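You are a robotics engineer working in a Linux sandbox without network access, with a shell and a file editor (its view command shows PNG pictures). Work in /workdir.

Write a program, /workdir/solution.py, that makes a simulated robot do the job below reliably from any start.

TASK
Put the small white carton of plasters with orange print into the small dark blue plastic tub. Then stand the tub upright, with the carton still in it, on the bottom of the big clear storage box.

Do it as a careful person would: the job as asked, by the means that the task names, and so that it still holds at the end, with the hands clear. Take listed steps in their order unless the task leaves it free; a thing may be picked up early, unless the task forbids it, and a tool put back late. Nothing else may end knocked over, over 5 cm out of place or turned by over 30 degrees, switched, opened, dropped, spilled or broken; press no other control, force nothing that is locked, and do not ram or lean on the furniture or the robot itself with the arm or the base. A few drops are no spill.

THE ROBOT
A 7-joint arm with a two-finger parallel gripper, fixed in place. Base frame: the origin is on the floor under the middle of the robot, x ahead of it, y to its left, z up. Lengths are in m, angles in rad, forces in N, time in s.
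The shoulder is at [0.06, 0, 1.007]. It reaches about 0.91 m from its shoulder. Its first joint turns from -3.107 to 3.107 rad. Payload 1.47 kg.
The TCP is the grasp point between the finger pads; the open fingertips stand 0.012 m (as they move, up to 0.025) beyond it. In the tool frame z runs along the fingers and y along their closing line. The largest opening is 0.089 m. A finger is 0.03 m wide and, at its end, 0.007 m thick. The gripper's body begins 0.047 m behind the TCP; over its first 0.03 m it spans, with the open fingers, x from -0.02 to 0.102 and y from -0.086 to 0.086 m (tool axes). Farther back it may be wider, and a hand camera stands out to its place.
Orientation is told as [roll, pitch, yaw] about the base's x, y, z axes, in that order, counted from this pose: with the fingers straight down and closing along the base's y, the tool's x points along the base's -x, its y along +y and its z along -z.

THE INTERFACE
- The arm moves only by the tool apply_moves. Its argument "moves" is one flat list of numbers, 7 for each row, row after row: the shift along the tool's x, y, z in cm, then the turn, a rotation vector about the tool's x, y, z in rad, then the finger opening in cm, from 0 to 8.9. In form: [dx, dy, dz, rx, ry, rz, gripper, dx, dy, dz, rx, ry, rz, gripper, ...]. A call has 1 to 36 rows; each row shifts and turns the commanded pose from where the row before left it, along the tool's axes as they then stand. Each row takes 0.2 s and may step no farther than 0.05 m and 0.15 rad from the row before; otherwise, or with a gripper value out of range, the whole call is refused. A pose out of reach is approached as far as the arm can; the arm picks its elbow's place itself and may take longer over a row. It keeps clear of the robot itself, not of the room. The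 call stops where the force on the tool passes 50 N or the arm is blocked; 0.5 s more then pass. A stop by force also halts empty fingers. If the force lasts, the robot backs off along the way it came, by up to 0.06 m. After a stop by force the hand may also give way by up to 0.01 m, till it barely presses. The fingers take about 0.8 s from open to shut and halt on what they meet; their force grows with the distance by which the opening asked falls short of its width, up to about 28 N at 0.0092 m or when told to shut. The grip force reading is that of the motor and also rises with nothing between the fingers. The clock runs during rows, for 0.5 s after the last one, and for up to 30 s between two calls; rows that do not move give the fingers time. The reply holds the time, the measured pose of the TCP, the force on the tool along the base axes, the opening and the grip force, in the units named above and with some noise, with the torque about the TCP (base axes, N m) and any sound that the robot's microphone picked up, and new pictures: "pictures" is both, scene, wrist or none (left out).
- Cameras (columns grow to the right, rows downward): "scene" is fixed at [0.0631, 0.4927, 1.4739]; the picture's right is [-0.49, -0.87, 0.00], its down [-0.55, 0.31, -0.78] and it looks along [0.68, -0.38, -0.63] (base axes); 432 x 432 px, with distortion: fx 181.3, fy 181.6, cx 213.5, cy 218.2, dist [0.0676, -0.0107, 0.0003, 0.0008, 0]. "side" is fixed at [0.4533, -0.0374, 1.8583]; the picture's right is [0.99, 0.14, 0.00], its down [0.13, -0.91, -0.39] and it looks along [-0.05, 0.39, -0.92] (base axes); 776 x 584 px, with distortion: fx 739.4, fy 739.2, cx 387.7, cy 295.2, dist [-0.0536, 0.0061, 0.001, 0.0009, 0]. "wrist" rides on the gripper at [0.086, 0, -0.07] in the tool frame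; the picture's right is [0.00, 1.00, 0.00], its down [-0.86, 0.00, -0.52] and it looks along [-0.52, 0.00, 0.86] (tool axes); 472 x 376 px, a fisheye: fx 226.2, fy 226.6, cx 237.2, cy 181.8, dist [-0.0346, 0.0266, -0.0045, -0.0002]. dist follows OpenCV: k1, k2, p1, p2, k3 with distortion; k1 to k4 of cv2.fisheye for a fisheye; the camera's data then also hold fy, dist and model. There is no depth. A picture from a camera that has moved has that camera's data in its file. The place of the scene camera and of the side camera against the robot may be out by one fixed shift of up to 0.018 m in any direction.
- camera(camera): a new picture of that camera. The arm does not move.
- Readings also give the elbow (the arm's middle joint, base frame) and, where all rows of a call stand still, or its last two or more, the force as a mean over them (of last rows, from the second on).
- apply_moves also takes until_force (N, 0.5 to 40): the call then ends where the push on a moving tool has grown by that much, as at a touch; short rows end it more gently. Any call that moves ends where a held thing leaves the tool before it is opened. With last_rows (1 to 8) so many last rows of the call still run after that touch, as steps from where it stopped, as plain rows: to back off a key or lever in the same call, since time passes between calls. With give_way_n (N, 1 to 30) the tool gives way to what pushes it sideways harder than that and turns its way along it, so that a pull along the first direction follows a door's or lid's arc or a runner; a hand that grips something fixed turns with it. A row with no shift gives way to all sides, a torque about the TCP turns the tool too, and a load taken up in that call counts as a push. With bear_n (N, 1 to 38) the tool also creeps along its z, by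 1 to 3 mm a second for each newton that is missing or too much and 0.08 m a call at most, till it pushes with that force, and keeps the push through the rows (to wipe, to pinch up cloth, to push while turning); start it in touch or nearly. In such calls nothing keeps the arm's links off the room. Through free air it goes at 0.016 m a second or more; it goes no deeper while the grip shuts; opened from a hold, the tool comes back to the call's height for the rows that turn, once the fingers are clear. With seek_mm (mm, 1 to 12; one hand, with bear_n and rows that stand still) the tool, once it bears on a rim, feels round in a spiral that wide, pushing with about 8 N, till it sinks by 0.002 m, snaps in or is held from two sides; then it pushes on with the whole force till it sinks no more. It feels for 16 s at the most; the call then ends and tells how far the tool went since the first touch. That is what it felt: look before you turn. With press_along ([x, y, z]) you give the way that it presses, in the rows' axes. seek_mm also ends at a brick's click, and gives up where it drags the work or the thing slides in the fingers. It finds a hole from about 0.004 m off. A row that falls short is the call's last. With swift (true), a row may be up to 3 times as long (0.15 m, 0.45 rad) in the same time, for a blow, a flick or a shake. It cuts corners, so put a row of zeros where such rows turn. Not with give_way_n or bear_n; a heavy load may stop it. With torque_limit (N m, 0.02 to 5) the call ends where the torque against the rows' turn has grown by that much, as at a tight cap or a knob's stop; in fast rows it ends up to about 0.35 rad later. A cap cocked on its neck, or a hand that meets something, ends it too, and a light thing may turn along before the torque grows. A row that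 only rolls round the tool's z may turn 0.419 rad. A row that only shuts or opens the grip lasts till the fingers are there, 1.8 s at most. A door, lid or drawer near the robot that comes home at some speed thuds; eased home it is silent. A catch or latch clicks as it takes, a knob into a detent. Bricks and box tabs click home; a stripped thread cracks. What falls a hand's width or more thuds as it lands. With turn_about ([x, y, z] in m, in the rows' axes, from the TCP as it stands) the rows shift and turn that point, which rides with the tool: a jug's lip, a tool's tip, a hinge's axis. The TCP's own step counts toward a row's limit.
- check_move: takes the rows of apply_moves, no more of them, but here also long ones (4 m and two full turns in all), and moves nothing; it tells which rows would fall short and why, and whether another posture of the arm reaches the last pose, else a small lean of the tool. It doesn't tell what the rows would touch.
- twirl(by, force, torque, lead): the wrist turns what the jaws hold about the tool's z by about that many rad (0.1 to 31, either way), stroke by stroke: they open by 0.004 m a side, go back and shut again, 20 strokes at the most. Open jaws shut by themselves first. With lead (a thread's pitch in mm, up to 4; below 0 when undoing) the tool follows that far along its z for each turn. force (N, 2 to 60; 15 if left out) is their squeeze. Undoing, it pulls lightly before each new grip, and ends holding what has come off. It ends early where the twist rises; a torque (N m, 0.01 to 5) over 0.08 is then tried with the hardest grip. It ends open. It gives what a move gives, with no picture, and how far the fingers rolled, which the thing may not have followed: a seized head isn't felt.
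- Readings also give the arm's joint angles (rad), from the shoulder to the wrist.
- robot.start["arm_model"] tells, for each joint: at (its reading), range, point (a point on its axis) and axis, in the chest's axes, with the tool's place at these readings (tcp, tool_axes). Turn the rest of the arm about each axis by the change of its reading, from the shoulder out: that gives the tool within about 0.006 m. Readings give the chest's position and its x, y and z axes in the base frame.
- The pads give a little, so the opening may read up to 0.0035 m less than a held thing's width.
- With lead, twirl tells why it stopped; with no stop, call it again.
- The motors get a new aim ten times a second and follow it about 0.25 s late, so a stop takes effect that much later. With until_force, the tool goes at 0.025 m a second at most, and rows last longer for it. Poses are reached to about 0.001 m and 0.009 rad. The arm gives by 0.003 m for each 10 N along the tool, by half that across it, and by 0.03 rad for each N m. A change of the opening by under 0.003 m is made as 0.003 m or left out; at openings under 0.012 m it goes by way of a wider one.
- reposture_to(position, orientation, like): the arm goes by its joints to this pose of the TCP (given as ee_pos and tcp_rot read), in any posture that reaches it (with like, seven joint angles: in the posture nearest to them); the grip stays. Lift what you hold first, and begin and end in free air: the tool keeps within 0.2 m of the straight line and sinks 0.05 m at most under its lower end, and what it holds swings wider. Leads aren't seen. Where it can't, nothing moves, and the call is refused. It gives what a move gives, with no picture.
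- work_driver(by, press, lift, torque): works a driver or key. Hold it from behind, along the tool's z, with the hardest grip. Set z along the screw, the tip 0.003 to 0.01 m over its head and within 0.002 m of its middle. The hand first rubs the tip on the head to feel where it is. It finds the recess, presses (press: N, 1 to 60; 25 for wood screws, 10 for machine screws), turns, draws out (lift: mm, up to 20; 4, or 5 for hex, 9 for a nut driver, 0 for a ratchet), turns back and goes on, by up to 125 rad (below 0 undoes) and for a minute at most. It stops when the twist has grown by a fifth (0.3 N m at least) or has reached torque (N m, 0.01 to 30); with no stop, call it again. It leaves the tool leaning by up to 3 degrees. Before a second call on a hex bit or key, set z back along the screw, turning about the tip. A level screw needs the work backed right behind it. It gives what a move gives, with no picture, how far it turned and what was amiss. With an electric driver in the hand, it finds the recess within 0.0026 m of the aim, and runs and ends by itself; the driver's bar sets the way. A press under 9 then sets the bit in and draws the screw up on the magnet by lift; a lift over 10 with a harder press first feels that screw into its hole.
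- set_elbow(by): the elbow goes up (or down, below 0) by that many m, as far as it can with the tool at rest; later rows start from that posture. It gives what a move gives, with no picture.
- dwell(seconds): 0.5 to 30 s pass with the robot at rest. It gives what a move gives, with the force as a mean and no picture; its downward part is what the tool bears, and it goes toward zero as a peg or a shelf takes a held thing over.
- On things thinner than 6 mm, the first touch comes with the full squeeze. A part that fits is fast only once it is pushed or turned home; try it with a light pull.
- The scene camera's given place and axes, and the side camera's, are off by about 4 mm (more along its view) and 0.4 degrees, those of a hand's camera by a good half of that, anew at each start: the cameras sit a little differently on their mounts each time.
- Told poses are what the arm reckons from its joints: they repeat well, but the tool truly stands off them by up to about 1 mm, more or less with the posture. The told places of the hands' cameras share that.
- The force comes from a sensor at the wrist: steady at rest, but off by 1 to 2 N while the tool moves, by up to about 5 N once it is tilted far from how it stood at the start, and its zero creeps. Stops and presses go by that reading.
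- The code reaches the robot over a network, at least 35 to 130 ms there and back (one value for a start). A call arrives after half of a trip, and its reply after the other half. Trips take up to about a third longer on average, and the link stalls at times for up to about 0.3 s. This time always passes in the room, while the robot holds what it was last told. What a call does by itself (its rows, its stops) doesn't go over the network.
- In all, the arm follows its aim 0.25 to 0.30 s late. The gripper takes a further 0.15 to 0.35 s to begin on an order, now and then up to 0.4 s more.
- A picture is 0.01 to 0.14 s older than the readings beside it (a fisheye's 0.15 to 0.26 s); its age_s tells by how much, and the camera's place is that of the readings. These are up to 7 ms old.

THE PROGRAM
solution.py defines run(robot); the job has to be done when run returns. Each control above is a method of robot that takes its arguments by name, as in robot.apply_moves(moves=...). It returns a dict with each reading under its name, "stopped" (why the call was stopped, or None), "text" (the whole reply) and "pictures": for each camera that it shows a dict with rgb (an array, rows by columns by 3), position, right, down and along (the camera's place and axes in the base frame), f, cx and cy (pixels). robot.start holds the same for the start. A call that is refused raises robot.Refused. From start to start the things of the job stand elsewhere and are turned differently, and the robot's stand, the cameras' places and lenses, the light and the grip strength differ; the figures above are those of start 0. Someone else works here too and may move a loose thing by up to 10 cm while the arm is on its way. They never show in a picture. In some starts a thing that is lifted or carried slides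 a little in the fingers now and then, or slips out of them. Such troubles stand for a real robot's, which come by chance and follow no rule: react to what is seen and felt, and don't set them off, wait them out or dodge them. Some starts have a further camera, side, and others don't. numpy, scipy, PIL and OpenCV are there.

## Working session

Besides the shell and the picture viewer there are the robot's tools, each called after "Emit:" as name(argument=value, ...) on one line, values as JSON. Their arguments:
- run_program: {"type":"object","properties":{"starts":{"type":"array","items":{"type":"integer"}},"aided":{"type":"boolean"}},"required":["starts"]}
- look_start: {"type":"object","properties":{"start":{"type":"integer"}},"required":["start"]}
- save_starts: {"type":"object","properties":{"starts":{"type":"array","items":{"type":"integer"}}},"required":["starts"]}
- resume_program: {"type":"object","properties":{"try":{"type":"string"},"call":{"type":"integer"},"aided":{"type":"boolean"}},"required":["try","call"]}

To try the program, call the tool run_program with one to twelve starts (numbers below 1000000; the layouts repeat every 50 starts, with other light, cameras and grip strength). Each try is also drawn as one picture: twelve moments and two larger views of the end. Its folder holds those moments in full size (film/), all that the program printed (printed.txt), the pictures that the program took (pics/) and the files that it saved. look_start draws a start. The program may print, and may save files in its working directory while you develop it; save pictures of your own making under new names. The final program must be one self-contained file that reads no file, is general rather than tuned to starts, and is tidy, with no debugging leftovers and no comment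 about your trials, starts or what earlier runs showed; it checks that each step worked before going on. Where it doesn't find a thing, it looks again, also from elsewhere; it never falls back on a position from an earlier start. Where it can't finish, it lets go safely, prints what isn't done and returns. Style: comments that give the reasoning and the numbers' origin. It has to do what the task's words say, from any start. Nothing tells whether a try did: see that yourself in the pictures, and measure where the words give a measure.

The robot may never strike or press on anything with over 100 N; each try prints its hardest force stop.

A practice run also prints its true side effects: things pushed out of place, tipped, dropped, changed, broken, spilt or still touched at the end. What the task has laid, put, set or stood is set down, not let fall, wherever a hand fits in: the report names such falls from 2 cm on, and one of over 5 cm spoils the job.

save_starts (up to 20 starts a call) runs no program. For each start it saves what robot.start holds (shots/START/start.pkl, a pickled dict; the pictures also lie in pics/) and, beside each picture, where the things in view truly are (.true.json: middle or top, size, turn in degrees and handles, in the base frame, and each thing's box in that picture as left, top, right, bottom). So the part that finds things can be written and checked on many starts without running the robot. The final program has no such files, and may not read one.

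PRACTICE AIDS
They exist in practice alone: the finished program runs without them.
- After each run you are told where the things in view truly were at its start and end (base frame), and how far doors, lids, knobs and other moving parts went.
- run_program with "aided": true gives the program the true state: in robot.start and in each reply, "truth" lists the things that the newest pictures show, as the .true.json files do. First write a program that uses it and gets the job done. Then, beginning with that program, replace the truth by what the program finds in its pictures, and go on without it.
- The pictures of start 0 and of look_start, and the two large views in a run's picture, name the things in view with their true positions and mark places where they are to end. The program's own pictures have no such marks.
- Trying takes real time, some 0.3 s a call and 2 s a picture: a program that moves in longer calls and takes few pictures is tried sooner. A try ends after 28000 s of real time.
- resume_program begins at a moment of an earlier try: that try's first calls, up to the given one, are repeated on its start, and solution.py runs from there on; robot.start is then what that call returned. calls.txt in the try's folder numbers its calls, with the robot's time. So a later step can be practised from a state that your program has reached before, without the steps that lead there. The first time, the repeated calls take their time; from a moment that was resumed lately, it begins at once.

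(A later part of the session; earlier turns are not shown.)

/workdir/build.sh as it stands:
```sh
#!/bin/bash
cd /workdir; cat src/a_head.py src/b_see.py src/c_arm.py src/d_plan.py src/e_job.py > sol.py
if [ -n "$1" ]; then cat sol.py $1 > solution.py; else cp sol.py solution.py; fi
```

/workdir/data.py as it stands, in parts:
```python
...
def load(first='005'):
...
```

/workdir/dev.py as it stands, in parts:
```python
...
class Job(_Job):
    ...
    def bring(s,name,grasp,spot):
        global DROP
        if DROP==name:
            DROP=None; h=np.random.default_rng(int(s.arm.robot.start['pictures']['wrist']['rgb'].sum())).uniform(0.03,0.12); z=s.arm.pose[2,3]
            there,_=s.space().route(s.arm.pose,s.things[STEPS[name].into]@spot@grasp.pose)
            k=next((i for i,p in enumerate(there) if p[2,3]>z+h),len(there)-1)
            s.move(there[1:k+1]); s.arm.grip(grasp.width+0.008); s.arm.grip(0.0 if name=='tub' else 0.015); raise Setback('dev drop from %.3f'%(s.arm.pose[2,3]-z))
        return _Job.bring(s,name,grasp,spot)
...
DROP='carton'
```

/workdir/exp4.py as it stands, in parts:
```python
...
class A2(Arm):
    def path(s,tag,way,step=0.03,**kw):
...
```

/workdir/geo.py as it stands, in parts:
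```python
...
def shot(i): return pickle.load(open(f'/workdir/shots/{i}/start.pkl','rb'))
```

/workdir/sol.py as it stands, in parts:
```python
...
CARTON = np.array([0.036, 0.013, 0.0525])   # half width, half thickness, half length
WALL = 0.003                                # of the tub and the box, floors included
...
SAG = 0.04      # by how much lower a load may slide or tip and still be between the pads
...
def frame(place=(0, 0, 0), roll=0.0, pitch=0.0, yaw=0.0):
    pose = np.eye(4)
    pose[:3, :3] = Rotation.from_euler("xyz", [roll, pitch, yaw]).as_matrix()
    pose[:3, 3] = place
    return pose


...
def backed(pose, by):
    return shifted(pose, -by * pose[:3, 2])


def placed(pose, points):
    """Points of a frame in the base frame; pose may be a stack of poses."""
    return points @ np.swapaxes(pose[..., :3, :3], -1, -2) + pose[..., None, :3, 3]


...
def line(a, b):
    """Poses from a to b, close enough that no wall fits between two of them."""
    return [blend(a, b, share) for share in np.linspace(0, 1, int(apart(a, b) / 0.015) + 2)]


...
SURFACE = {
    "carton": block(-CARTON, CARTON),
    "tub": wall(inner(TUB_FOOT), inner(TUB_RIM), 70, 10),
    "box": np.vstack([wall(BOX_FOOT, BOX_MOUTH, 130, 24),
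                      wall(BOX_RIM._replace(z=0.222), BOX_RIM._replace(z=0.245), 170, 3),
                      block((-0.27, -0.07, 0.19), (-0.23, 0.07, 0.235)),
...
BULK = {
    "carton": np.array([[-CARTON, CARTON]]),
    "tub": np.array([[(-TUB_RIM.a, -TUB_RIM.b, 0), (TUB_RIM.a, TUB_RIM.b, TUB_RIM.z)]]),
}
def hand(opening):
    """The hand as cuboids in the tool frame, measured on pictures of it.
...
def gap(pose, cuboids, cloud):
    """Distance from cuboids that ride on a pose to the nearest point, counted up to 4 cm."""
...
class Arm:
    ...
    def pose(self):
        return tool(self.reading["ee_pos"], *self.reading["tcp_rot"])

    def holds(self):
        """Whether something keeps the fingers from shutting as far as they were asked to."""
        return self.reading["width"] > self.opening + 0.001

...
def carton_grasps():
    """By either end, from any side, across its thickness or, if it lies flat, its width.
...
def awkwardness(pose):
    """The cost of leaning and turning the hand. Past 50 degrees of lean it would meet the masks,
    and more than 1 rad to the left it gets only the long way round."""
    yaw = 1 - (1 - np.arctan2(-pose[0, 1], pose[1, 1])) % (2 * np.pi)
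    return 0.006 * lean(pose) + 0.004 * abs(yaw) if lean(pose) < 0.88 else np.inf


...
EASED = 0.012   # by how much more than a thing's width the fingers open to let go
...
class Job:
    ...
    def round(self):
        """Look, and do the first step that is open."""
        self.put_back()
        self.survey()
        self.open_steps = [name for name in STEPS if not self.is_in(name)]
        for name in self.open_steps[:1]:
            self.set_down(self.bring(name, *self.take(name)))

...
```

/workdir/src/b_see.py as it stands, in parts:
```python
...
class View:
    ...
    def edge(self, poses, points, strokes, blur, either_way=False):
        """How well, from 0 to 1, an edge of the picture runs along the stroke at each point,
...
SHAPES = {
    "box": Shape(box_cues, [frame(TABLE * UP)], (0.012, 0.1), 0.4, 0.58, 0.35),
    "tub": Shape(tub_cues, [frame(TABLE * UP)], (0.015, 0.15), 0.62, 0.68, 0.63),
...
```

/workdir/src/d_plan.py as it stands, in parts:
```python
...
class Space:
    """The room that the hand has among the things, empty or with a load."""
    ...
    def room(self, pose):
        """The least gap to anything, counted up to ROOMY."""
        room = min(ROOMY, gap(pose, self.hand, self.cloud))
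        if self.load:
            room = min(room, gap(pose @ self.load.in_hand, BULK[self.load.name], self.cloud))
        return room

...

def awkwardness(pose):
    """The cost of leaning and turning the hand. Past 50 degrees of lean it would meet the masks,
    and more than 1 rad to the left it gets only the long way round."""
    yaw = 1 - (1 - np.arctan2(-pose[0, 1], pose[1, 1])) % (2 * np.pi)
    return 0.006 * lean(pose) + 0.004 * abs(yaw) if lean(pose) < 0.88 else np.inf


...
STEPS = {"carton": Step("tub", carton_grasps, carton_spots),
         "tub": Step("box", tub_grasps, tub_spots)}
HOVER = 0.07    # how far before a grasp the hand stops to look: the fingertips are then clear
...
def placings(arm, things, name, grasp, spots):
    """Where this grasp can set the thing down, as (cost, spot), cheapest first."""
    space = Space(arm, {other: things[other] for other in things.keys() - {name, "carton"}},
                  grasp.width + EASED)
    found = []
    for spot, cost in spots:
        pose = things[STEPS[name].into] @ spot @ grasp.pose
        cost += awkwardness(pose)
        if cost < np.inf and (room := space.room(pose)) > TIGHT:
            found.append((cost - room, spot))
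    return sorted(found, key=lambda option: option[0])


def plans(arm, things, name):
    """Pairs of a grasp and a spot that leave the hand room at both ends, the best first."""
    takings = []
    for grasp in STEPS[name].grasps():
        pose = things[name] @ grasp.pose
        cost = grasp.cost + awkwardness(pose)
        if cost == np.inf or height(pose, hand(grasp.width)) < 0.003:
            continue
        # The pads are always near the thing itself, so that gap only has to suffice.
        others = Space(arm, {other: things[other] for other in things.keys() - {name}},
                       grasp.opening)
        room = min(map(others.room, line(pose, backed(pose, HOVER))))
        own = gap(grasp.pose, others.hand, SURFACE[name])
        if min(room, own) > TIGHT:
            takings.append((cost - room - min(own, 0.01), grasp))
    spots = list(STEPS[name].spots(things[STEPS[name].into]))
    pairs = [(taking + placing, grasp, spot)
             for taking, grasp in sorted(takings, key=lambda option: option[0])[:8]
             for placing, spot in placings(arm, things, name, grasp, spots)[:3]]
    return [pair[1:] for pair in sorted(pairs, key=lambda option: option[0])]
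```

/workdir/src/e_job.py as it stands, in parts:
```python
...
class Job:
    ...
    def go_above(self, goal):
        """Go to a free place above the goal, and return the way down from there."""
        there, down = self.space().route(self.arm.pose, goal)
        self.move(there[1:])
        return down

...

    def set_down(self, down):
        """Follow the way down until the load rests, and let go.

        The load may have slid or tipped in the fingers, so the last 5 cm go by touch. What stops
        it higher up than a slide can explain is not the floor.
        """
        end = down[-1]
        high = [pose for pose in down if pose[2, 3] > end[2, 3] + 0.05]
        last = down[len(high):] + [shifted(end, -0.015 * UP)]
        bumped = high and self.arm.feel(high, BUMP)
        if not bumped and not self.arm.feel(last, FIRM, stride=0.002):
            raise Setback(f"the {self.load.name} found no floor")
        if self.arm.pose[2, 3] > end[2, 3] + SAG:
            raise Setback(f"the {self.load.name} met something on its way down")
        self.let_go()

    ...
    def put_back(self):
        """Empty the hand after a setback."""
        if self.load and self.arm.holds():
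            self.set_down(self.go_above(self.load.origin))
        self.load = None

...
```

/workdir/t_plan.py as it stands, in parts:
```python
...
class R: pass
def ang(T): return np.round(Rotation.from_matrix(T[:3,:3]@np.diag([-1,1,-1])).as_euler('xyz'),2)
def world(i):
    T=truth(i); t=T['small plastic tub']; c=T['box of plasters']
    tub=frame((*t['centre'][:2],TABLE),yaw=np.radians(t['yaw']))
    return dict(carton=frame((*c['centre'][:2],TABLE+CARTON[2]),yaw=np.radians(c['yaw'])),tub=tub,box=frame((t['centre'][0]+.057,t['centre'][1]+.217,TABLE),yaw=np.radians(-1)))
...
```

```bash
cd /workdir; cat > v/t19.py <<'EOF'
import pickle,glob,sys
for d in sorted(glob.glob('runs/01[5-9]*')+glob.glob('runs/02*')):
    if d[5:]<sys.argv[1]: continue
    last={}; out=[]
    for e in pickle.load(open(d+'/pics.pkl','rb')):
        for k,t in e['truth'].items():
            if 'box' in k and 'plasters' not in k:
                c=t.get('centre') or t.get('top')
                if k in last and last[k]!=c: out.append('%s %s %s'%(e['tag'],k.replace('storage ',''),[round((a-b)*1000) for a,b in zip(c,last[k])]))
                last[k]=c
    ch=[l.split('[')[2].split(']')[0].split() for l in open(d+'/log.txt') if l.startswith('CHOSE tub')]
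    print(d[5:],ch,out)
EOF
python3 v/t19.py 015; python3 - <<'EOF'
import pickle
P=pickle.load(open('/workdir/runs/018_start367/pics.pkl','rb'))
print(P[-1]['truth'].keys()); print(P[-1]['truth'].get('storage box'))
EOF
```

```text
015_start14 [['0.09', '0.', '-0.07']] ['s0_1 box [0, 0, 118]', 'carry_tub0 box [0, 0, -118]', 's1_1 box [0, 0, 118]', 'near_tub0 box [0, 0, -118]', 'carry_box0 box [0, 0, 118]', 's2_0 box [0, 0, -118]', 's2_1 box [0, 0, 118]']
016_start15 [['0.09', '0.', '-0.08']] ['s0_1 box [0, 0, 118]', 'carry_tub0 box [0, 0, -118]', 's1_1 box [0, 0, 118]', 'near_tub0 box [0, 0, -118]', 'carry_box0 box [0, 0, 118]', 's2_0 box [0, 0, -118]', 's2_1 box [0, 0, 118]']
016_start16 [['0.09', '-0.25', '-0.09'], ['0.07', '-0.28', '-0.11']] ['s0_1 box [0, 0, 118]', 'carry_tub0 box [0, 0, -118]', 's1_1 box [0, 0, 118]', 'near_tub0 box [0, 0, -118]', 'carry_box0 box [0, 0, 118]', 's2_0 box [0, 0, -118]', 's2_1 box [0, 0, 118]', 'near_tub0 box [0, 0, -118]', 'carry_box0 box [0, 0, 118]', 's3_0 box [0, 0, -118]', 's3_1 box [0, 0, 118]']
016_start206 [['0.09', '0.', '-0.08']] ['s0_1 box [0, 0, 118]', 'carry_tub0 box [0, 0, -118]', 's1_1 box [0, 0, 118]', 'near_tub0 box [0, 0, -118]', 'carry_box0 box [0, 0, 118]', 's2_0 box [0, 0, -118]', 's2_1 box [0, 0, 118]']
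016_start26 [['0.09', '0.', '-0.07']] ['s0_1 box [0, 0, 118]', 'carry_tub0 box [0, 0, -118]', 's1_1 box [0, 0, 118]', 'near_tub0 box [0, 0, -118]', 'carry_box0 box [0, 0, 118]', 's2_0 box [0, 0, -118]', 's2_1 box [0, 0, 118]']
016_start54 [['0.09', '-0.25', '-0.1'], ['0.09', '-0.', '-0.09']] ['s0_1 box [0, 0, 118]', 'carry_tub0 box [0, 0, -118]', 's1_1 box [0, 0, 118]', 'near_tub0 box [0, 0, -118]', 'carry_box0 box [0, 0, 118]', 's2_0 box [0, 0, -118]', 's2_1 box [0, 0, 118]', 'near_tub0 box [0, 0, -118]', 'carry_box0 box [0, 0, 118]', 's3_0 box [0, 0, -118]', 's3_1 box [0, 0, 118]']
016_start73 [['0.09', '0.', '-0.07']] ['s0_1 box [0, 0, 118]', 'carry_tub0 box [0, 0, -118]', 's1_1 box [0, 0, 118]', 'near_tub0 box [0, 0, -118]', 'carry_box0 box [0, 0, 118]', 's2_0 box [0, 0, -118]', 's2_1 box [0, 0, 118]']
017_start310 [['0.09', '-0.25', '-0.1']] ['s0_1 box [0, 0, 118]', 'carry_tub0 box [0, 0, -118]', 's1_1 box [0, 0, 118]', 'near_tub0 box [0, 0, -118]', 'carry_box0 box [0, 0, 118]', 's2_0 box [0, 0, -118]', 's2_1 box [0, 0, 118]']
017_start311 [['0.09', '0.', '-0.06']] ['s0_1 box [0, 0, 118]', 'carry_tub0 box [0, 0, -118]', 's1_1 box [0, 0, 118]', 'near_tub0 box [0, 0, -118]', 'carry_box0 box [0, 0, 118]', 's2_0 box [0, 0, -118]', 's2_1 box [0, 0, 118]']
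017_start312 [['0.09', '0.', '-0.06']] ['s0_1 box [0, 0, 118]', 'near_carton0 box [0, 0, -118]', 's1_1 box [0, 0, 118]', 'near_tub0 box [0, 0, -118]', 'carry_box0 box [0, 0, 118]', 's2_0 box [0, 0, -118]', 's2_1 box [0, 0, 118]']
017_start313 [['0.09', '0.', '-0.07']] ['s0_1 box [0, 0, 118]', 'carry_tub0 box [0, 0, -118]', 's1_1 box [0, 0, 118]', 'near_tub0 box [0, 0, -118]', 'carry_box0 box [0, 0, 118]', 's2_0 box [0, 0, -118]', 's2_1 box [0, 0, 118]']
017_start317 [['0.09', '0.', '-0.07'], ['0.02', '-0.02', '-0.07']] ['s0_1 box [0, 0, 118]', 'carry_tub0 box [0, 0, -118]', 's1_1 box [0, 0, 118]', 'near_tub0 box [0, 0, -118]', 's2_1 box [0, 0, 118]', 'near_tub0 box [0, 0, -118]', 'carry_box0 box [0, 0, 118]', 's3_0 box [0, 0, -118]', 's3_1 box [0, 0, 118]']
017_start318 [['0.09', '-0.25', '-0.1']] ['s0_1 box [0, 0, 118]', 'carry_tub0 box [0, 0, -118]', 's1_1 box [0, 0, 118]', 'near_tub0 box [0, 0, -118]', 'carry_box0 box [0, 0, 118]', 's2_0 box [0, 0, -118]', 's2_1 box [0, 0, 118]']
017_start319 [['0.09', '0.', '-0.08'], ['0.09', '-0.25', '-0.1']] ['s0_1 box [0, 0, 118]', 's1_0 box [0, 0, -118]', 's1_1 box [0, 0, 118]', 'near_tub0 box [0, 0, -118]', 's2_1 box [0, 0, 118]', 'near_tub0 box [0, 0, -118]', 'carry_box0 box [0, 0, 118]', 'carry_box0 left box latch [-1, 1, 0]', 'carry_box0 right box latch [-1, 0, 0]', 'carry_box0 box lid [-1, 0, 0]', 's3_0 box [0, 0, -118]', 's3_1 box [0, 0, 118]']
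017_start320 [['0.09', '-0.25', '-0.09']] ['s0_1 box [0, 0, 118]', 'carry_tub0 box [0, 0, -118]', 's1_1 box [0, 0, 118]', 'near_tub0 box [0, 0, -118]', 'carry_box0 box [0, 0, 118]', 'carry_box0 left box latch [-1, 1, 0]', 'carry_box0 right box latch [-1, 0, 0]', 'carry_box0 box lid [-1, 0, 0]', 's2_0 box [0, 0, -118]', 's2_1 box [0, 0, 118]', 's2_2 right box latch [1, 0, 0]']
018_start355 [['0.09', '-0.25', '-0.1']] ['s0_1 box [0, 0, 118]', 's1_0 box [0, 0, -118]', 's1_1 box [0, 0, 118]', 'carry_tub0 box [0, 0, -118]', 's2_1 box [0, 0, 118]', 'near_tub0 box [0, 0, -118]', 'carry_box0 box [0, 0, 118]', 's3_0 box [0, 0, -118]', 's3_1 box [0, 0, 118]']
018_start367 [['0.09', '-0.28', '-0.1']] ['s0_1 box [0, 0, 118]', 's1_0 box [0, 0, -118]', 's1_1 box [0, 0, 118]', 'carry_tub0 box [0, 0, -118]', 's2_0 box [-1, 3, 0]', 's2_0 left box latch [-2, 5, 0]', 's2_1 box [0, 0, 118]', 's2_2 box lid [-1, 1, 1]', 's2_2 right box latch [-2, 1, 0]', 'near_tub0 box [0, 0, -118]', 'carry_box0 box [0, 0, 118]', 's3_0 box [0, 0, -118]', 's3_1 box [0, 0, 118]']
018_start369 [] ['s0_1 box [0, 0, 118]']
018_start374 [['0.09', '-0.25', '-0.08']] ['s0_1 box [0, 0, 118]', 's1_0 box [0, 0, -118]', 's1_1 box [0, 0, 118]', 'carry_tub0 box [0, 0, -118]', 's2_1 box [0, 0, 118]', 'near_tub0 box [0, 0, -118]', 'carry_box0 box [0, 0, 118]', 's3_0 box [0, 0, -118]', 's3_1 box [0, 0, 118]']
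dict_keys(['box of plasters', 'small plastic tub', 'storage box', 'left box latch', 'storage box lid', 'right box latch', 'power strip switch', 'power strip'])
{'name': 'storage box', 'centre': [0.596, 0.452, 0.882], 'size': [0.476, 0.354, 0.245], 'yaw': -1.0, 'tilt': 0, 'foot_top_z': [0.76, 1.005]}
```

```bash
cd /workdir
./build.sh; cat > v/t20.py <<'EOF'
import sys,time; sys.path.insert(0,'/workdir')
from t_plan import *
r=R(); r.start=shot(0); arm=Arm(r); W=world(0)
C=lambda n:placed(W[n],SURFACE[n])
res={}
for g in carton_grasps():
    if g.width>0.03 or abs(g.pose[2,3]-0.0305)>1e-4: continue
    H=hand(g.width+EASED); ga=round(np.arctan2(g.pose[0,2],-g.pose[2,2]),2); sg=g.pose[1,1]
    if sg<0: continue
    for q,roll,y in product(range(4),(0,0.08,-0.08,0.12,-0.12),np.arange(-0.024,0.0241,0.004)):
        spot=frame((0.04,y,WALL+CARTON[2]+CARTON[1]*abs(roll)),0,0,q*np.pi/2+0.05)@frame(roll=roll)
        own=gap(spot,BULK['carton'],SURFACE['tub'])
        P=W['tub']@spot@g.pose
        if own<0.012 or awkwardness(P)==np.inf: continue
        a,b=gap(P,H,C('tub')),gap(P,H,C('box')); k=(q,abs(roll),ga)
        if min(a,b)>res.get(k,(0,))[0]: res[k]=(min(a,b),a,b,own,y,ang(P))
for k in sorted(res):
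    m,a,b,own,y,A=res[k]
    if k[0]<2 and m>0.007: print(k,'tub %.0f box %.0f own %.0f y %.0f'%(1000*a,1000*b,1000*own,1000*y),A)
EOF
python3 v/t20.py
```

```text
(0, 0, np.float64(-0.26)) tub 9 box 10 own 20 y -16 [-0.    0.26 -0.02]
(0, 0, np.float64(0.0)) tub 10 box 10 own 20 y -16 [ 0.    0.   -0.02]
(0, 0, np.float64(0.26)) tub 8 box 10 own 20 y -16 [ 0.   -0.26 -0.02]
(0, 0.08, np.float64(-0.52)) tub 8 box 10 own 20 y -8 [0.09 0.52 0.03]
(0, 0.08, np.float64(-0.26)) tub 10 box 11 own 20 y -8 [0.08 0.26 0.  ]
(0, 0.08, np.float64(0.0)) tub 11 box 11 own 20 y -8 [ 0.08  0.   -0.02]
(0, 0.08, np.float64(0.26)) tub 9 box 11 own 20 y -8 [ 0.08 -0.26 -0.04]
(0, 0.12, np.float64(-0.52)) tub 8 box 12 own 20 y -4 [0.14 0.52 0.05]
(0, 0.12, np.float64(-0.26)) tub 11 box 12 own 20 y -4 [0.12 0.26 0.01]
(0, 0.12, np.float64(0.0)) tub 12 box 12 own 20 y -4 [ 0.12  0.   -0.02]
(0, 0.12, np.float64(0.26)) tub 10 box 12 own 20 y -4 [ 0.12 -0.26 -0.05]
(1, 0, np.float64(0.26)) tub 22 box 12 own 15 y 0 [ 0.   -0.26  1.55]
(1, 0, np.float64(0.52)) tub 14 box 40 own 15 y 0 [ 0.   -0.52  1.55]
(1, 0.08, np.float64(0.26)) tub 26 box 11 own 15 y 0 [-0.08 -0.26  1.57]
(1, 0.08, np.float64(0.52)) tub 15 box 39 own 15 y 0 [-0.09 -0.52  1.6 ]
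(1, 0.12, np.float64(0.26)) tub 16 box 11 own 15 y 0 [ 0.12 -0.26  1.52]
(1, 0.12, np.float64(0.52)) tub 13 box 39 own 15 y 0 [-0.14 -0.52  1.62]
```

```bash
cd /workdir; cut -c1-175 runs/017_start319/log.txt | tr -s ' ' | sed -n '10,30p'
```

```text
 check every row is in reach
CHOSE carton 0.026 [0. 0. 0.03] [-0. -0.52 0.01] [0.04 0. ] [ 0. -0.52 1.34] t 34.8
 apply_moves 1 48.7 [0.4429, 0.3936, 1.1501] [-0.002, 0.145, 0.003] [0.4, 0.0, 0.2] 0.0502 q7 -2.424 
 apply_moves 15 52.5 [0.2413, 0.2866, 1.0402] [0.005, -0.524, 0.005] [-0.1, -0.2, 0.1] 0.0502 q7 -1.677 
 apply_moves 9 55.0 [0.2403, 0.2864, 0.9165] [0.002, -0.524, 0.012] [0.0, 0.1, 0.2] 0.0502 q7 -1.47 
 apply_moves 6 6.0 56.8 [0.241, 0.2864, 0.904] [0.004, -0.522, 0.012] [0.3, -0.2, 0.0] 0.0502 q7 -1.44 
CONFIRM near_carton 0.75 5 3 0 0.5 moved 4
 apply_moves 18 6.0 63.1 [0.2798, 0.287, 0.8421] [-0.005, -0.517, 0.009] [0.1, 0.2, 0.1] 0.0502 q7 -1.272 
 apply_moves 1 64.7 [0.2798, 0.2869, 0.8431] [-0.005, -0.517, 0.009] [0.2, 0.1, 0.1] 0.0251 q7 -1.278 
 apply_moves 22 6.0 72.2 [0.265, 0.2672, 0.9305] [-0.004, -0.517, 0.009] [-0.1, -0.1, -0.5] 0.0251 q7 -1.571 
 apply_moves 36 80.2 [0.3852, 0.2608, 1.1189] [-0.124, 0.469, -2.726] [0.2, 0.0, -0.5] 0.0251 q7 0.188 
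 apply_moves 23 85.4 [0.4865, 0.2562, 1.1207] [-0.003, -0.522, 1.342] [-0.2, -0.2, -0.2] 0.0251 q7 1.997 
CONFIRM carry_tub 0.73 1 1 0 0.1 moved 2
 apply_moves 36 6.0 95.5 [0.4865, 0.2712, 0.959] [-0.003, -0.521, 1.353] [0.0, -0.1, -0.5] 0.0251 q7 1.778 
 apply_moves 12 6.0 98.5 [0.4808, 0.2812, 0.9105] [-0.003, -0.521, 1.353] [0.1, -0.2, -0.2] 0.0251 q7 1.696 
 apply_moves 36 9.0 105.9 [0.4813, 0.2798, 0.8557] [0.002, -0.524, 1.347] [-0.1, -0.1, 0.7] 0.0251 q7 1.539 stopped in row 34: the force on the tool 
 apply_moves 1 107.2 [0.4813, 0.2798, 0.8557] [0.002, -0.524, 1.347] [0.2, -0.1, -0.1] 0.0372 q7 1.539 
 apply_moves 19 6.0 112.1 [0.476, 0.2792, 0.9308] [0.002, -0.524, 1.347] [0.2, 0.0, 0.1] 0.0372 q7 1.74 
 apply_moves 36 120.0 [0.3854, 0.1063, 1.0809] [0.119, 0.367, -1.19] [0.2, -0.1, 0.0] 0.0372 q7 -1.721 
 apply_moves 11 122.8 [0.3597, 0.0603, 1.1198] [0.297, 0.103, -0.155] [0.3, 0.0, 0.1] 0.0372 q7 -2.602 
 apply_moves 1 124.4 [0.3598, 0.0601, 1.1197] [0.297, 0.103, -0.155] [0.3, -0.1, -0.1] 0.0889 q7 -2.602 
```

```bash
cd /workdir; for d in runs/01[5-8]*; do python3 - $d <<'EOF'
import sys,re
L=[re.sub(' +',' ',l.strip()) for l in open(sys.argv[1]+'/log.txt')]
i=[k for k,l in enumerate(L) if l.startswith('CONFIRM carry_tub')]
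if i:
    i=i[0]; c=[l for l in L[:i] if l.startswith('CHOSE carton')][-1]; s=next(l for l in L[i:] if 'stopped' in l)
    print(sys.argv[1][5:],c.split(']',2)[2].split(' t ')[0],L[i].split(' ',2)[2],'z',s.split(']')[0].split()[-1],re.findall(r'\[[^\]]*\]',s)[2])
EOF
done
```

```text
015_start14  [ 0.04 -0.016] [ 0. -0.26 0.08] 0.75 -2 -0 0 0.3 moved 4 z 0.8464 [-1.0, -0.1, 0.8]
016_start15  [ 0.04 -0.016] [ 0. 0. -0.07] 0.69 3 3 0 0.9 moved 3 z 0.8465 [-0.1, -0.1, 0.7]
016_start16  [-0.04 0.016] [ 0. -0.26 -0.07] 0.72 1 -1 0 0.5 moved 3 z 0.8459 [-0.7, -0.2, 1.2]
016_start206  [-0.04 0.016] [ 0. -0.26 0.07] 0.73 -1 -3 0 1.1 moved 2 z 0.8519 [0.6, -0.3, 0.8]
016_start26  [ 0.04 -0.008] [-0. -0.52 0.08] 0.73 4 1 0 0.7 moved 4 z 0.8464 [-0.4, 0.0, 0.7]
016_start54  [ 0.04 -0.016] [ 0. -0.26 0.08] 0.77 0 -0 0 0.5 moved 4 z 0.8466 [0.0, 0.0, 0.7]
016_start73  [-0.04 0.016] [ 0. -0.26 0.08] 0.75 0 -0 0 0.5 moved 2 z 0.8457 [-0.2, -0.3, 1.0]
017_start310  [-0.04 0.016] [ 0. -0.26 0.23] 0.75 1 -4 0 0.2 moved 4 z 0.8458 [-0.7, 0.4, 0.2]
017_start311  [ 0.04 -0.016] [-0. -0.26 0.09] 0.71 -2 1 0 0.8 moved 3 z 0.8485 [-0.1, -0.2, 1.6]
017_start312  [ 0.04 -0.008] [ 0. 0.52 -0.22] 0.77 3 -0 0 0.5 moved 1 z 0.8462 [-0.4, -0.5, 1.2]
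017_start313  [-0.04 0.016] [-0. -0.26 0.08] 0.73 0 -1 0 0.4 moved 2 z 0.8531 [0.2, 0.1, -0.2]
017_start317  [ 0.04 -0.008] [-0. -0.52 0.08] 0.69 -3 -0 0 1.0 moved 1 z 0.8493 [-0.2, -0.7, 2.0]
017_start318  [-0.04 0.016] [ 0. -0.26 0.08] 0.73 2 -1 0 0.4 moved 2 z 0.8544 [0.4, 0.3, 0.6]
017_start319  [0.04 0. ] [ 0. -0.52 1.34] 0.73 1 1 0 0.1 moved 2 z 0.8557 [-0.1, -0.1, 0.7]
017_start320  [-0.04 0.016] [ 0. -0.26 0.08] 0.74 1 1 0 0.5 moved 2 z 0.8457 [-0.5, -0.5, 1.2]
018_start355  [ 0.04 -0.016] [ 0. -0.26 0.23] 0.72 -0 0 0 0.7 moved 3 z 0.8611 [-0.5, -0.2, 0.0]
018_start367  [ 0.04 -0.008] [-0. -0.52 0.07] 0.67 5 3 0 0.4 moved 5 z 0.8527 [-0.2, -0.2, 0.5]
018_start374  [ 0.04 -0.016] [-0. -0.26 0.08] 0.74 -0 -2 0 0.6 moved 3 z 0.8457 [0.2, 0.3, -0.1]
```

```bash
cd /workdir; python3 - <<'EOF'
def sub(f,a,b):
    s=open(f).read(); assert s.count(a)==1,(f,a,s.count(a)); open(f,'w').write(s.replace(a,b))
sub('src/b_see.py','0.4, 0.58, 0.35)','0.4, 0.58, 0.33)')
sub('src/d_plan.py','''def awkwardness(pose):''','''def crowding(room):
    """The cost of little room. It climbs steeply below 12 mm, twice the error of a fit, so the
    tightest place counts most."""
    return 0.012 ** 2 / room


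def awkwardness(pose):''')
sub('src/d_plan.py','found.append((cost - room, spot))','found.append((cost + crowding(room), spot))')
sub('src/d_plan.py','takings.append((cost - room - min(own, 0.01), grasp))','takings.append((cost + crowding(room) + crowding(min(own, 0.01)), grasp))')
sub('src/e_job.py','def set_down(self, down):','def set_down(self, down, slide=SAG):')
sub('src/e_job.py','end[2, 3] + SAG:','end[2, 3] + slide:')
sub('src/e_job.py','''        """Empty the hand after a setback."""
        if self.load and self.arm.holds():
            self.set_down(self.go_above(self.load.origin))''','''        """Empty the hand after a setback. By now the load may hang by its very edge."""
        if self.load and self.arm.holds():
            self.set_down(self.go_above(self.load.origin), slide=2 * SAG)''')
EOF
./build.sh; cat > v/t18.py <<'EOF'
import sys,time; sys.path.insert(0,'/workdir')
from t_plan import *
for i in range(int(sys.argv[1]),30,2):
    r=R(); r.start=shot(i); arm=Arm(r); W=world(i); out=[]
    for name in('carton','tub'):
        g,spot=plans(arm,W,name)[0]; into=STEPS[name].into
        a=W[name]@g.pose; b=W[into]@spot@g.pose
        r1=min(map(Space(arm,{n:W[n] for n in W if n!=name},g.opening).room,line(a,backed(a,HOVER)))); r2=Space(arm,{n:W[n] for n in W if n not in(name,'carton')},g.width+EASED).room(b)
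        out.append('%s %s r%.0f put %s %s r%.0f'%(np.round(g.pose[[0,2],3],3),ang(a)[1:],1000*r1,np.round(spot[:2,3],3),ang(b)[1:],1000*r2)); W[name]=W[into]@spot
    print(i,' || '.join(out),flush=True)
EOF
(python3 v/t18.py 0 > v/o1.txt & python3 v/t18.py 1 > v/o2.txt; wait); sort -n v/o1.txt v/o2.txt | tr -s ' '
```

```text
0 [0. 0.03] [-0.26 -0.05] r25 put [ 0.04 -0.016] [-0.26 0.23] r8 || [-0.04 0.065] [-0.25 -0.09] r23 put [0.015 0. ] [-0.25 -0.04] r25
1 [0. 0.03] [-0.26 0.09] r22 put [ 0.04 -0.016] [-0.26 0.23] r8 || [-0.04 0.065] [-0.25 -0.09] r23 put [0.015 0. ] [-0.25 -0.04] r25
2 [0. 0.03] [-0.26 -0.14] r19 put [ 0.04 -0.016] [-0.26 0.23] r8 || [-0.04 0.065] [-0.25 -0.09] r23 put [0.015 0. ] [-0.25 -0.04] r25
3 [0. 0.03] [-0.26 -0.16] r25 put [ 0.04 -0.016] [-0.26 0.23] r8 || [-0.04 0.065] [-0.25 -0.09] r23 put [0.015 0. ] [-0.25 -0.04] r25
4 [0. 0.03] [-0.26 0.52] r25 put [ 0.04 -0.016] [-0.26 0.23] r8 || [-0.04 0.065] [-0.25 -0.09] r23 put [0.015 0. ] [-0.25 -0.04] r25
5 [0. 0.03] [-0.26 0.05] r25 put [ 0.04 -0.016] [-0.26 0.23] r8 || [-0.04 0.065] [-0.25 -0.09] r23 put [0.015 0. ] [-0.25 -0.04] r25
6 [0. 0.03] [-0.26 0.07] r23 put [ 0.04 -0.016] [-0.26 0.23] r8 || [-0.04 0.065] [-0.25 -0.09] r23 put [0.015 0. ] [-0.25 -0.04] r25
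7 [0. 0.03] [-0.26 -0.05] r25 put [ 0.04 -0.016] [-0.26 0.23] r8 || [-0.04 0.065] [-0.25 -0.09] r23 put [0.015 0. ] [-0.25 -0.04] r25
8 [0. 0.03] [-0.26 -0.19] r25 put [ 0.04 -0.016] [-0.26 0.23] r8 || [-0.04 0.065] [-0.25 -0.09] r23 put [0.015 0. ] [-0.25 -0.04] r25
9 [0. 0.03] [-0.26 0.07] r24 put [ 0.04 -0.016] [-0.26 0.23] r8 || [-0.04 0.065] [-0.25 -0.09] r23 put [0.015 0. ] [-0.25 -0.04] r25
10 [0. 0.03] [-0.26 0.05] r25 put [ 0.04 -0.016] [-0.26 0.23] r8 || [-0.04 0.065] [-0.25 -0.09] r23 put [0.015 0. ] [-0.25 -0.04] r25
11 [0. 0.03] [-0.26 -0.16] r25 put [ 0.04 -0.016] [-0.26 0.23] r8 || [-0.04 0.065] [-0.25 -0.09] r23 put [0.015 0. ] [-0.25 -0.04] r25
12 [0. 0.03] [ 0.52 -0.63] r15 put [ 0.04 -0.008] [ 0.52 -0.22] r8 || [-0.04 0.065] [-0.25 -0.09] r23 put [0.015 0. ] [-0.25 -0.04] r25
13 [0. 0.03] [-0.26 -0.07] r25 put [ 0.04 -0.016] [-0.26 0.23] r8 || [-0.04 0.065] [-0.25 -0.09] r23 put [0.015 0. ] [-0.25 -0.04] r25
14 [0. 0.03] [-0.26 -0.09] r23 put [ 0.04 -0.016] [-0.26 0.23] r8 || [-0.04 0.065] [-0.25 -0.09] r23 put [0.015 0. ] [-0.25 -0.04] r25
15 [0. 0.03] [0. 0.07] r18 put [ 0.04 -0.016] [ 0. -0.07] r8 || [-0.04 0.065] [-0.25 -0.09] r24 put [0.015 0. ] [-0.25 -0.04] r25
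16 [0. 0.03] [-0.26 -0.16] r25 put [ 0.04 -0.016] [-0.26 0.23] r8 || [-0.04 0.065] [-0.25 -0.09] r23 put [0.015 0. ] [-0.25 -0.04] r25
17 [0. 0.03] [-0.26 -0.24] r14 put [ 0.04 -0.016] [-0.26 0.23] r8 || [-0.04 0.065] [-0.25 -0.09] r23 put [0.015 0. ] [-0.25 -0.04] r25
18 [0. 0.03] [-0.26 0.12] r25 put [ 0.04 -0.016] [-0.26 0.23] r8 || [-0.04 0.065] [-0.25 -0.09] r23 put [0.015 0. ] [-0.25 -0.04] r25
19 [0. 0.03] [-0.26 0. ] r11 put [ 0.04 -0.016] [-0.26 0.23] r8 || [-0.04 0.065] [-0.25 -0.09] r23 put [0.015 0. ] [-0.25 -0.04] r25
20 [0. 0.03] [-0.26 0.17] r25 put [ 0.04 -0.016] [-0.26 0.23] r8 || [-0.04 0.065] [-0.25 -0.09] r23 put [0.015 0. ] [-0.25 -0.04] r25
21 [0. 0.03] [-0.26 -0.1 ] r25 put [ 0.04 -0.016] [-0.26 0.23] r8 || [-0.04 0.065] [-0.25 -0.09] r23 put [0.015 0. ] [-0.25 -0.04] r25
22 [0. 0.03] [-0.26 -0.14] r25 put [ 0.04 -0.016] [-0.26 0.23] r8 || [-0.04 0.065] [-0.25 -0.09] r23 put [0.015 0. ] [-0.25 -0.04] r25
23 [0. 0.03] [-0.26 0. ] r25 put [ 0.04 -0.016] [-0.26 0.23] r8 || [-0.04 0.065] [-0.25 -0.09] r23 put [0.015 0. ] [-0.25 -0.04] r25
24 [0. 0.03] [-0.26 0. ] r11 put [ 0.04 -0.016] [-0.26 0.23] r8 || [-0.04 0.065] [-0.25 -0.09] r23 put [0.015 0. ] [-0.25 -0.04] r25
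25 [0. 0.03] [-0.26 0. ] r11 put [ 0.04 -0.016] [-0.26 0.23] r8 || [-0.04 0.065] [-0.25 -0.09] r23 put [0.015 0. ] [-0.25 -0.04] r25
26 [0. 0.03] [-0.26 0. ] r11 put [ 0.04 -0.016] [-0.26 0.23] r8 || [-0.04 0.065] [-0.25 -0.09] r23 put [0.015 0. ] [-0.25 -0.04] r25
27 [0. 0.03] [-0.26 0. ] r11 put [ 0.04 -0.016] [-0.26 0.23] r8 || [-0.04 0.065] [-0.25 -0.09] r23 put [0.015 0. ] [-0.25 -0.04] r25
28 [0. 0.03] [-0.26 0. ] r11 put [ 0.04 -0.016] [-0.26 0.23] r8 || [-0.04 0.065] [-0.25 -0.09] r23 put [0.015 0. ] [-0.25 -0.04] r25
29 [0. 0.03] [-0.26 0. ] r11 put [ 0.04 -0.016] [-0.26 0.23] r8 || [-0.04 0.065] [-0.25 -0.09] r23 put [0.015 0. ] [-0.25 -0.04] r25
```

```bash
cd /workdir; sed -i "s/s.arm.grip(grasp.width+0.008); s.arm.grip(0.0 if name=='tub' else 0.015); raise/s.arm.grip(grasp.width+0.01); raise/; s/uniform(0.03,0.12)/uniform(0.06,0.16)/" dev6.py; (cat dev6.py; echo; echo "DROP='tub'") > dev.py; ./build.sh dev.py; python3 -c "import solution"
```

```text
(no output)
```

Emit:
run_program(starts=[419,417,405,424], aided=true)

```text
start 419: the program ran to its end; ended at 278 s after 90 calls; force stops 0; side effects: none; picture: runs/019_start419/film.png
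truly, at the start (base frame, m): box of plasters middle [0.275, 0.285, 0.812], turned 0.0 degrees; small plastic tub middle [0.44, 0.282, 0.805], turned -4.0 degrees; storage box top [0.497, 0.499, 0.764], turned -1.0 degrees; face mask middle [0.289, 0.156, 0.774], its own corners [[0.214, 0.155, 0.761], [0.329, 0.23, 0.772], [0.358, 0.091, 0.788], [0.224, 0.13, 0.764]], 100% lying open; face mask middle [0.371, 0.17, 0.772], its own corners [[0.435, 0.21, 0.762], [0.302, 0.222, 0.761], [0.354, 0.076, 0.772], [0.441, 0.192, 0.782]], 100% lying open; face mask middle [0.427, 0.127, 0.771], its own corners [[0.354, 0.118, 0.767], [0.47, 0.202, 0.779], [0.493, 0.061, 0.766], [0.36, 0.094, 0.767]], 100% lying open; face mask middle [0.457, 0.121, 0.765], its own corners [[0.436, 0.049, 0.764], [0.54, 0.139, 0.765], [0.413, 0.205, 0.762], [0.411, 0.063, 0.766]], 100% lying open; face mask middle [0.565, 0.12, 0.796], its own corners [[0.643, 0.093, 0.794], [0.524, 0.046, 0.781], [0.51, 0.199, 0.807], [0.635, 0.128, 0.797]], 100% lying open; face mask middle [0.398, 0.143, 0.763], its own corners [[0.401, 0.219, 0.761], [0.481, 0.114, 0.761], [0.33, 0.076, 0.766], [0.372, 0.216, 0.761]], 100% lying open; face mask middle [0.358, 0.065, 0.775], its own corners [[0.297, 0.031, 0.771], [0.434, 0.023, 0.768], [0.38, 0.155, 0.786], [0.281, 0.063, 0.772]], 100% lying open; left box latch middle [0.25, 0.502, 0.972], turned to 150.1 degrees (shut 0.0, open 150.0); face mask middle [0.603, 0.212, 0.794], its own corners [[0.602, 0.285, 0.799], [0.519, 0.188, 0.797], [0.668, 0.143, 0.793], [0.624, 0.285, 0.796]], 100% lying open; face mask middle [0.445, 0.071, 0.78], its own corners [[0.438, 0.139, 0.778], [0.519, 0.027, 0.778], [0.377, 0.007, 0.774], [0.418, 0.14, 0.782]], 100%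 lying open; face mask middle [0.586, 0.163, 0.776], its own corners [[0.64, 0.216, 0.779], [0.504, 0.183, 0.777], [0.59, 0.068, 0.767], [0.648, 0.191, 0.781]], 100% lying open; face mask middle [0.327, 0.043, 0.782], its own corners [[0.41, 0.034, 0.782], [0.303, -0.041, 0.779], [0.258, 0.108, 0.779], [0.393, 0.077, 0.785]], 100% lying open; face mask middle [0.479, 0.074, 0.776], its own corners [[0.413, 0.108, 0.786], [0.466, -0.011, 0.761], [0.57, 0.101, 0.786], [0.423, 0.129, 0.782]], 100% lying open
truly, at the end (base frame, m): box of plasters middle [0.488, 0.533, 0.819], turned -1.0 degrees; small plastic tub middle [0.453, 0.496, 0.809], turned -1.0 degrees; storage box top [0.497, 0.499, 0.764], turned -1.0 degrees; left box latch middle [0.25, 0.502, 0.972], turned to 150.1 degrees (shut 0.0, open 150.0); storage box middle [0.497, 0.499, 0.882], turned -1.0 degrees; right box latch middle [0.737, 0.496, 0.968], turned to 176.0 degrees (shut 0.0, open 150.0); face mask middle [0.631, 0.249, 0.787], its own corners [[0.687, 0.202, 0.78], [0.625, 0.333, 0.804], [0.543, 0.217, 0.787], [0.68, 0.193, 0.782]], 100% lying open; face mask middle [0.638, 0.27, 0.802], its own corners [[0.566, 0.301, 0.8], [0.647, 0.185, 0.811], [0.726, 0.303, 0.789], [0.592, 0.324, 0.803]], 100% lying open; storage box lid middle [0.501, 0.753, 0.907], turned -1.0 degrees; face mask middle [0.603, 0.213, 0.794], its own corners [[0.603, 0.286, 0.799], [0.519, 0.188, 0.796], [0.668, 0.143, 0.794], [0.624, 0.285, 0.796]], 100% lying open; face mask middle [0.604, 0.247, 0.762], its own corners [[0.549, 0.193, 0.761], [0.571, 0.329, 0.765], [0.698, 0.24, 0.762], [0.58, 0.172, 0.761]], 100% lying open; face mask middle [0.579, 0.2, 0.766], its own corners [[0.533, 0.138, 0.766], [0.668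, 0.188, 0.765], [0.549, 0.288, 0.766], [0.514, 0.153, 0.768]], 100% lying open; face mask middle [0.678, 0.262, 0.776], its own corners [[0.689, 0.192, 0.781], [0.593, 0.282, 0.788], [0.736, 0.334, 0.761], [0.711, 0.194, 0.779]], 100% lying open
truly, parts that move: left box latch turns from 0 (shut) to 150 (open) degrees: 150.1 at the start, 150.1 to 150.1 on the way, 150.1 at the end; right box latch turns from 0 (shut) to 150 (open) degrees: 176 at the start, 176 to 176 on the way, 176 at the end; power strip switch turns from -12 (shut) to 12 (open) degrees: -12 at the start, -12 to -12 on the way, -12 at the end
Setback: dev drop from 0.125
Done: the tub stands in the box with the carton in it.

start 417: the program ran to its end; ended at 283 s after 91 calls; force stops 0; side effects: none; picture: runs/019_start417/film.png
truly, at the start (base frame, m): box of plasters middle [0.371, 0.21, 0.812], turned 166.0 degrees; small plastic tub middle [0.54, 0.232, 0.805], turned -4.0 degrees; storage box top [0.597, 0.449, 0.764], turned -1.0 degrees; face mask middle [0.458, 0.015, 0.775], its own corners [[0.397, -0.019, 0.771], [0.534, -0.027, 0.768], [0.48, 0.105, 0.786], [0.381, 0.013, 0.772]], 100% lying open; face mask middle [0.427, -0.007, 0.782], its own corners [[0.51, -0.016, 0.782], [0.403, -0.091, 0.779], [0.358, 0.058, 0.779], [0.493, 0.027, 0.785]], 100% lying open; face mask middle [0.545, 0.021, 0.78], its own corners [[0.538, 0.089, 0.778], [0.619, -0.023, 0.778], [0.477, -0.043, 0.774], [0.518, 0.09, 0.782]], 100% lying open; face mask middle [0.389, 0.106, 0.774], its own corners [[0.314, 0.105, 0.761], [0.429, 0.18, 0.772], [0.458, 0.041, 0.788], [0.324, 0.08, 0.764]], 100% lying open; face mask middle [0.498, 0.093, 0.763], its own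 corners [[0.501, 0.169, 0.761], [0.581, 0.064, 0.761], [0.43, 0.026, 0.766], [0.472, 0.166, 0.761]], 100% lying open; face mask middle [0.471, 0.12, 0.772], its own corners [[0.535, 0.16, 0.762], [0.402, 0.172, 0.761], [0.454, 0.026, 0.772], [0.541, 0.142, 0.782]], 100% lying open; face mask middle [0.356, 0.003, 0.761], its own corners [[0.293, -0.021, 0.751], [0.412, -0.065, 0.765], [0.391, 0.089, 0.764], [0.287, 0.009, 0.734]], 100% lying open; face mask middle [0.527, 0.077, 0.771], its own corners [[0.454, 0.068, 0.767], [0.57, 0.152, 0.779], [0.593, 0.011, 0.766], [0.46, 0.044, 0.767]], 100% lying open; face mask middle [0.579, 0.024, 0.776], its own corners [[0.513, 0.058, 0.786], [0.566, -0.061, 0.761], [0.67, 0.051, 0.786], [0.523, 0.079, 0.782]], 100% lying open; face mask middle [0.665, 0.07, 0.796], its own corners [[0.743, 0.043, 0.794], [0.624, -0.004, 0.781], [0.61, 0.149, 0.807], [0.735, 0.078, 0.797]], 100% lying open; face mask middle [0.557, 0.071, 0.765], its own corners [[0.536, -0.001, 0.764], [0.64, 0.089, 0.765], [0.513, 0.155, 0.762], [0.511, 0.013, 0.766]], 100% lying open; face mask middle [0.674, -0.011, 0.794], its own corners [[0.732, 0.02, 0.796], [0.676, -0.092, 0.768], [0.584, 0.012, 0.801], [0.715, 0.058, 0.798]], 100% lying open; face mask middle [0.681, 0.02, 0.771], its own corners [[0.688, -0.058, 0.761], [0.603, 0.055, 0.775], [0.741, 0.092, 0.782], [0.726, -0.044, 0.762]], 100% lying open
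truly, at the end (base frame, m): box of plasters middle [0.609, 0.446, 0.78], turned 179.0 degrees; small plastic tub middle [0.584, 0.446, 0.809], turned -1.0 degrees; storage box top [0.597, 0.449, 0.764], turned -1.0 degrees; left box latch middle [0.35, 0.452, 0.972], turned to 150.1 degrees (shut 0.0, open 150.0); storage box middle [0.597, 0.449, 0.882], turned -1.0 degrees; storage box lid middle [0.601, 0.703, 0.907], turned -1.0 degrees; right box latch middle [0.837, 0.446, 0.968], turned to 176.0 degrees (shut 0.0, open 150.0)
truly, parts that move: left box latch turns from 0 (shut) to 150 (open) degrees: 150.1 at the start, 150.1 to 150.1 on the way, 150.1 at the end; right box latch turns from 0 (shut) to 150 (open) degrees: 176 at the start, 176 to 176 on the way, 176 at the end; power strip switch turns from -12 (shut) to 12 (open) degrees: -12 at the start, -12 to -12 on the way, -12 at the end
Setback: dev drop from 0.100
Done: the tub stands in the box with the carton in it.

start 405: the program ran to its end; ended at 276 s after 90 calls; force stops 0; side effects: none; picture: runs/019_start405/film.png
truly, at the start (base frame, m): box of plasters middle [0.31, 0.281, 0.812], turned -177.0 degrees; small plastic tub middle [0.49, 0.282, 0.805], turned -4.0 degrees; storage box top [0.547, 0.499, 0.764], turned -1.0 degrees; left box latch middle [0.3, 0.502, 0.972], turned to 150.1 degrees (shut 0.0, open 150.0); face mask middle [0.339, 0.156, 0.774], its own corners [[0.264, 0.155, 0.761], [0.379, 0.23, 0.772], [0.408, 0.091, 0.788], [0.274, 0.13, 0.764]], 100% lying open; face mask middle [0.421, 0.17, 0.772], its own corners [[0.485, 0.21, 0.762], [0.352, 0.222, 0.761], [0.404, 0.076, 0.772], [0.491, 0.192, 0.782]], 100% lying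 open
truly, at the end (base frame, m): box of plasters middle [0.529, 0.499, 0.78], turned 179.0 degrees; small plastic tub middle [0.505, 0.499, 0.809], turned -1.0 degrees; storage box top [0.547, 0.499, 0.764], turned -1.0 degrees; left box latch middle [0.3, 0.502, 0.972], turned to 150.1 degrees (shut 0.0, open 150.0); storage box middle [0.547, 0.499, 0.882], turned -1.0 degrees; right box latch middle [0.787, 0.496, 0.968], turned to 176.0 degrees (shut 0.0, open 150.0); face mask middle [0.681, 0.249, 0.786], its own corners [[0.737, 0.202, 0.78], [0.674, 0.333, 0.804], [0.593, 0.217, 0.784], [0.73, 0.193, 0.782]], 100% lying open; face mask middle [0.338, 0.159, 0.773], its own corners [[0.263, 0.155, 0.761], [0.376, 0.234, 0.771], [0.409, 0.096, 0.787], [0.274, 0.131, 0.764]], 100% lying open; storage box lid middle [0.551, 0.753, 0.907], turned -1.0 degrees
truly, parts that move: left box latch turns from 0 (shut) to 150 (open) degrees: 150.1 at the start, 150.1 to 150.1 on the way, 150.1 at the end; right box latch turns from 0 (shut) to 150 (open) degrees: 176 at the start, 176 to 176 on the way, 176 at the end; power strip switch turns from -12 (shut) to 12 (open) degrees: -12 at the start, -12 to -12 on the way, -12 at the end
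Setback: dev drop from 0.113
Done: the tub stands in the box with the carton in it.

start 424: the program ran to its end; ended at 287 s after 91 calls; force stops 0; side effects: none; picture: runs/019_start424/film.png
truly, at the start (base frame, m): box of plasters middle [0.375, 0.235, 0.812], turned 0.0 degrees; small plastic tub middle [0.54, 0.232, 0.805], turned -4.0 degrees; storage box top [0.597, 0.449, 0.764], turned -1.0 degrees; face mask middle [0.427, -0.007, 0.782], its own corners [[0.51, -0.016, 0.782], [0.403, -0.091, 0.779], [0.358, 0.058, 0.779], [0.493, 0.027, 0.785]], 100% lying open; face mask middle [0.389, 0.106, 0.774], its own corners [[0.314, 0.105, 0.761], [0.429, 0.18, 0.772], [0.458, 0.041, 0.788], [0.324, 0.08, 0.764]], 100% lying open; face mask middle [0.356, 0.003, 0.761], its own corners [[0.293, -0.021, 0.751], [0.412, -0.065, 0.765], [0.391, 0.089, 0.764], [0.287, 0.009, 0.734]], 100% lying open; face mask middle [0.471, 0.12, 0.772], its own corners [[0.535, 0.16, 0.762], [0.402, 0.172, 0.761], [0.454, 0.026, 0.772], [0.541, 0.142, 0.782]], 100% lying open; face mask middle [0.458, 0.015, 0.775], its own corners [[0.397, -0.019, 0.771], [0.534, -0.027, 0.768], [0.48, 0.105, 0.786], [0.381, 0.013, 0.772]], 100% lying open; face mask middle [0.498, 0.093, 0.763], its own corners [[0.501, 0.169, 0.761], [0.581, 0.064, 0.761], [0.43, 0.026, 0.766], [0.472, 0.166, 0.761]], 100% lying open; face mask middle [0.545, 0.021, 0.78], its own corners [[0.538, 0.089, 0.778], [0.619, -0.023, 0.778], [0.477, -0.043, 0.774], [0.518, 0.09, 0.782]], 100% lying open; face mask middle [0.527, 0.077, 0.771], its own corners [[0.454, 0.068, 0.767], [0.57, 0.152, 0.779], [0.593, 0.011, 0.766], [0.46, 0.044, 0.767]], 100% lying open; face mask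 middle [0.557, 0.071, 0.765], its own corners [[0.536, -0.001, 0.764], [0.64, 0.089, 0.765], [0.513, 0.155, 0.762], [0.511, 0.013, 0.766]], 100% lying open; face mask middle [0.665, 0.07, 0.796], its own corners [[0.743, 0.043, 0.794], [0.624, -0.004, 0.781], [0.61, 0.149, 0.807], [0.735, 0.078, 0.797]], 100% lying open; left box latch middle [0.35, 0.452, 0.972], turned to 150.1 degrees (shut 0.0, open 150.0); face mask middle [0.579, 0.024, 0.776], its own corners [[0.513, 0.058, 0.786], [0.566, -0.061, 0.761], [0.67, 0.051, 0.786], [0.523, 0.079, 0.782]], 100% lying open
truly, at the end (base frame, m): box of plasters middle [0.584, 0.45, 0.78], turned 0.0 degrees; small plastic tub middle [0.55, 0.45, 0.809], turned 0.0 degrees; storage box top [0.597, 0.449, 0.764], turned -1.0 degrees; left box latch middle [0.349, 0.453, 0.972], turned to 150.2 degrees (shut 0.0, open 150.0); storage box middle [0.597, 0.449, 0.882], turned -1.0 degrees; storage box lid middle [0.6, 0.703, 0.907], turned -1.0 degrees; right box latch middle [0.836, 0.446, 0.968], turned to 176.0 degrees (shut 0.0, open 150.0)
truly, parts that move: left box latch turns from 0 (shut) to 150 (open) degrees: 150.1 at the start, 150.1 to 150.2 on the way, 150.2 at the end; right box latch turns from 0 (shut) to 150 (open) degrees: 176 at the start, 176 to 176 on the way, 176 at the end; power strip switch turns from -12 (shut) to 12 (open) degrees: -12 at the start, -12 to -12 on the way, -12 at the end
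Setback: dev drop from 0.076
Done: the tub stands in the box with the carton in it.
```

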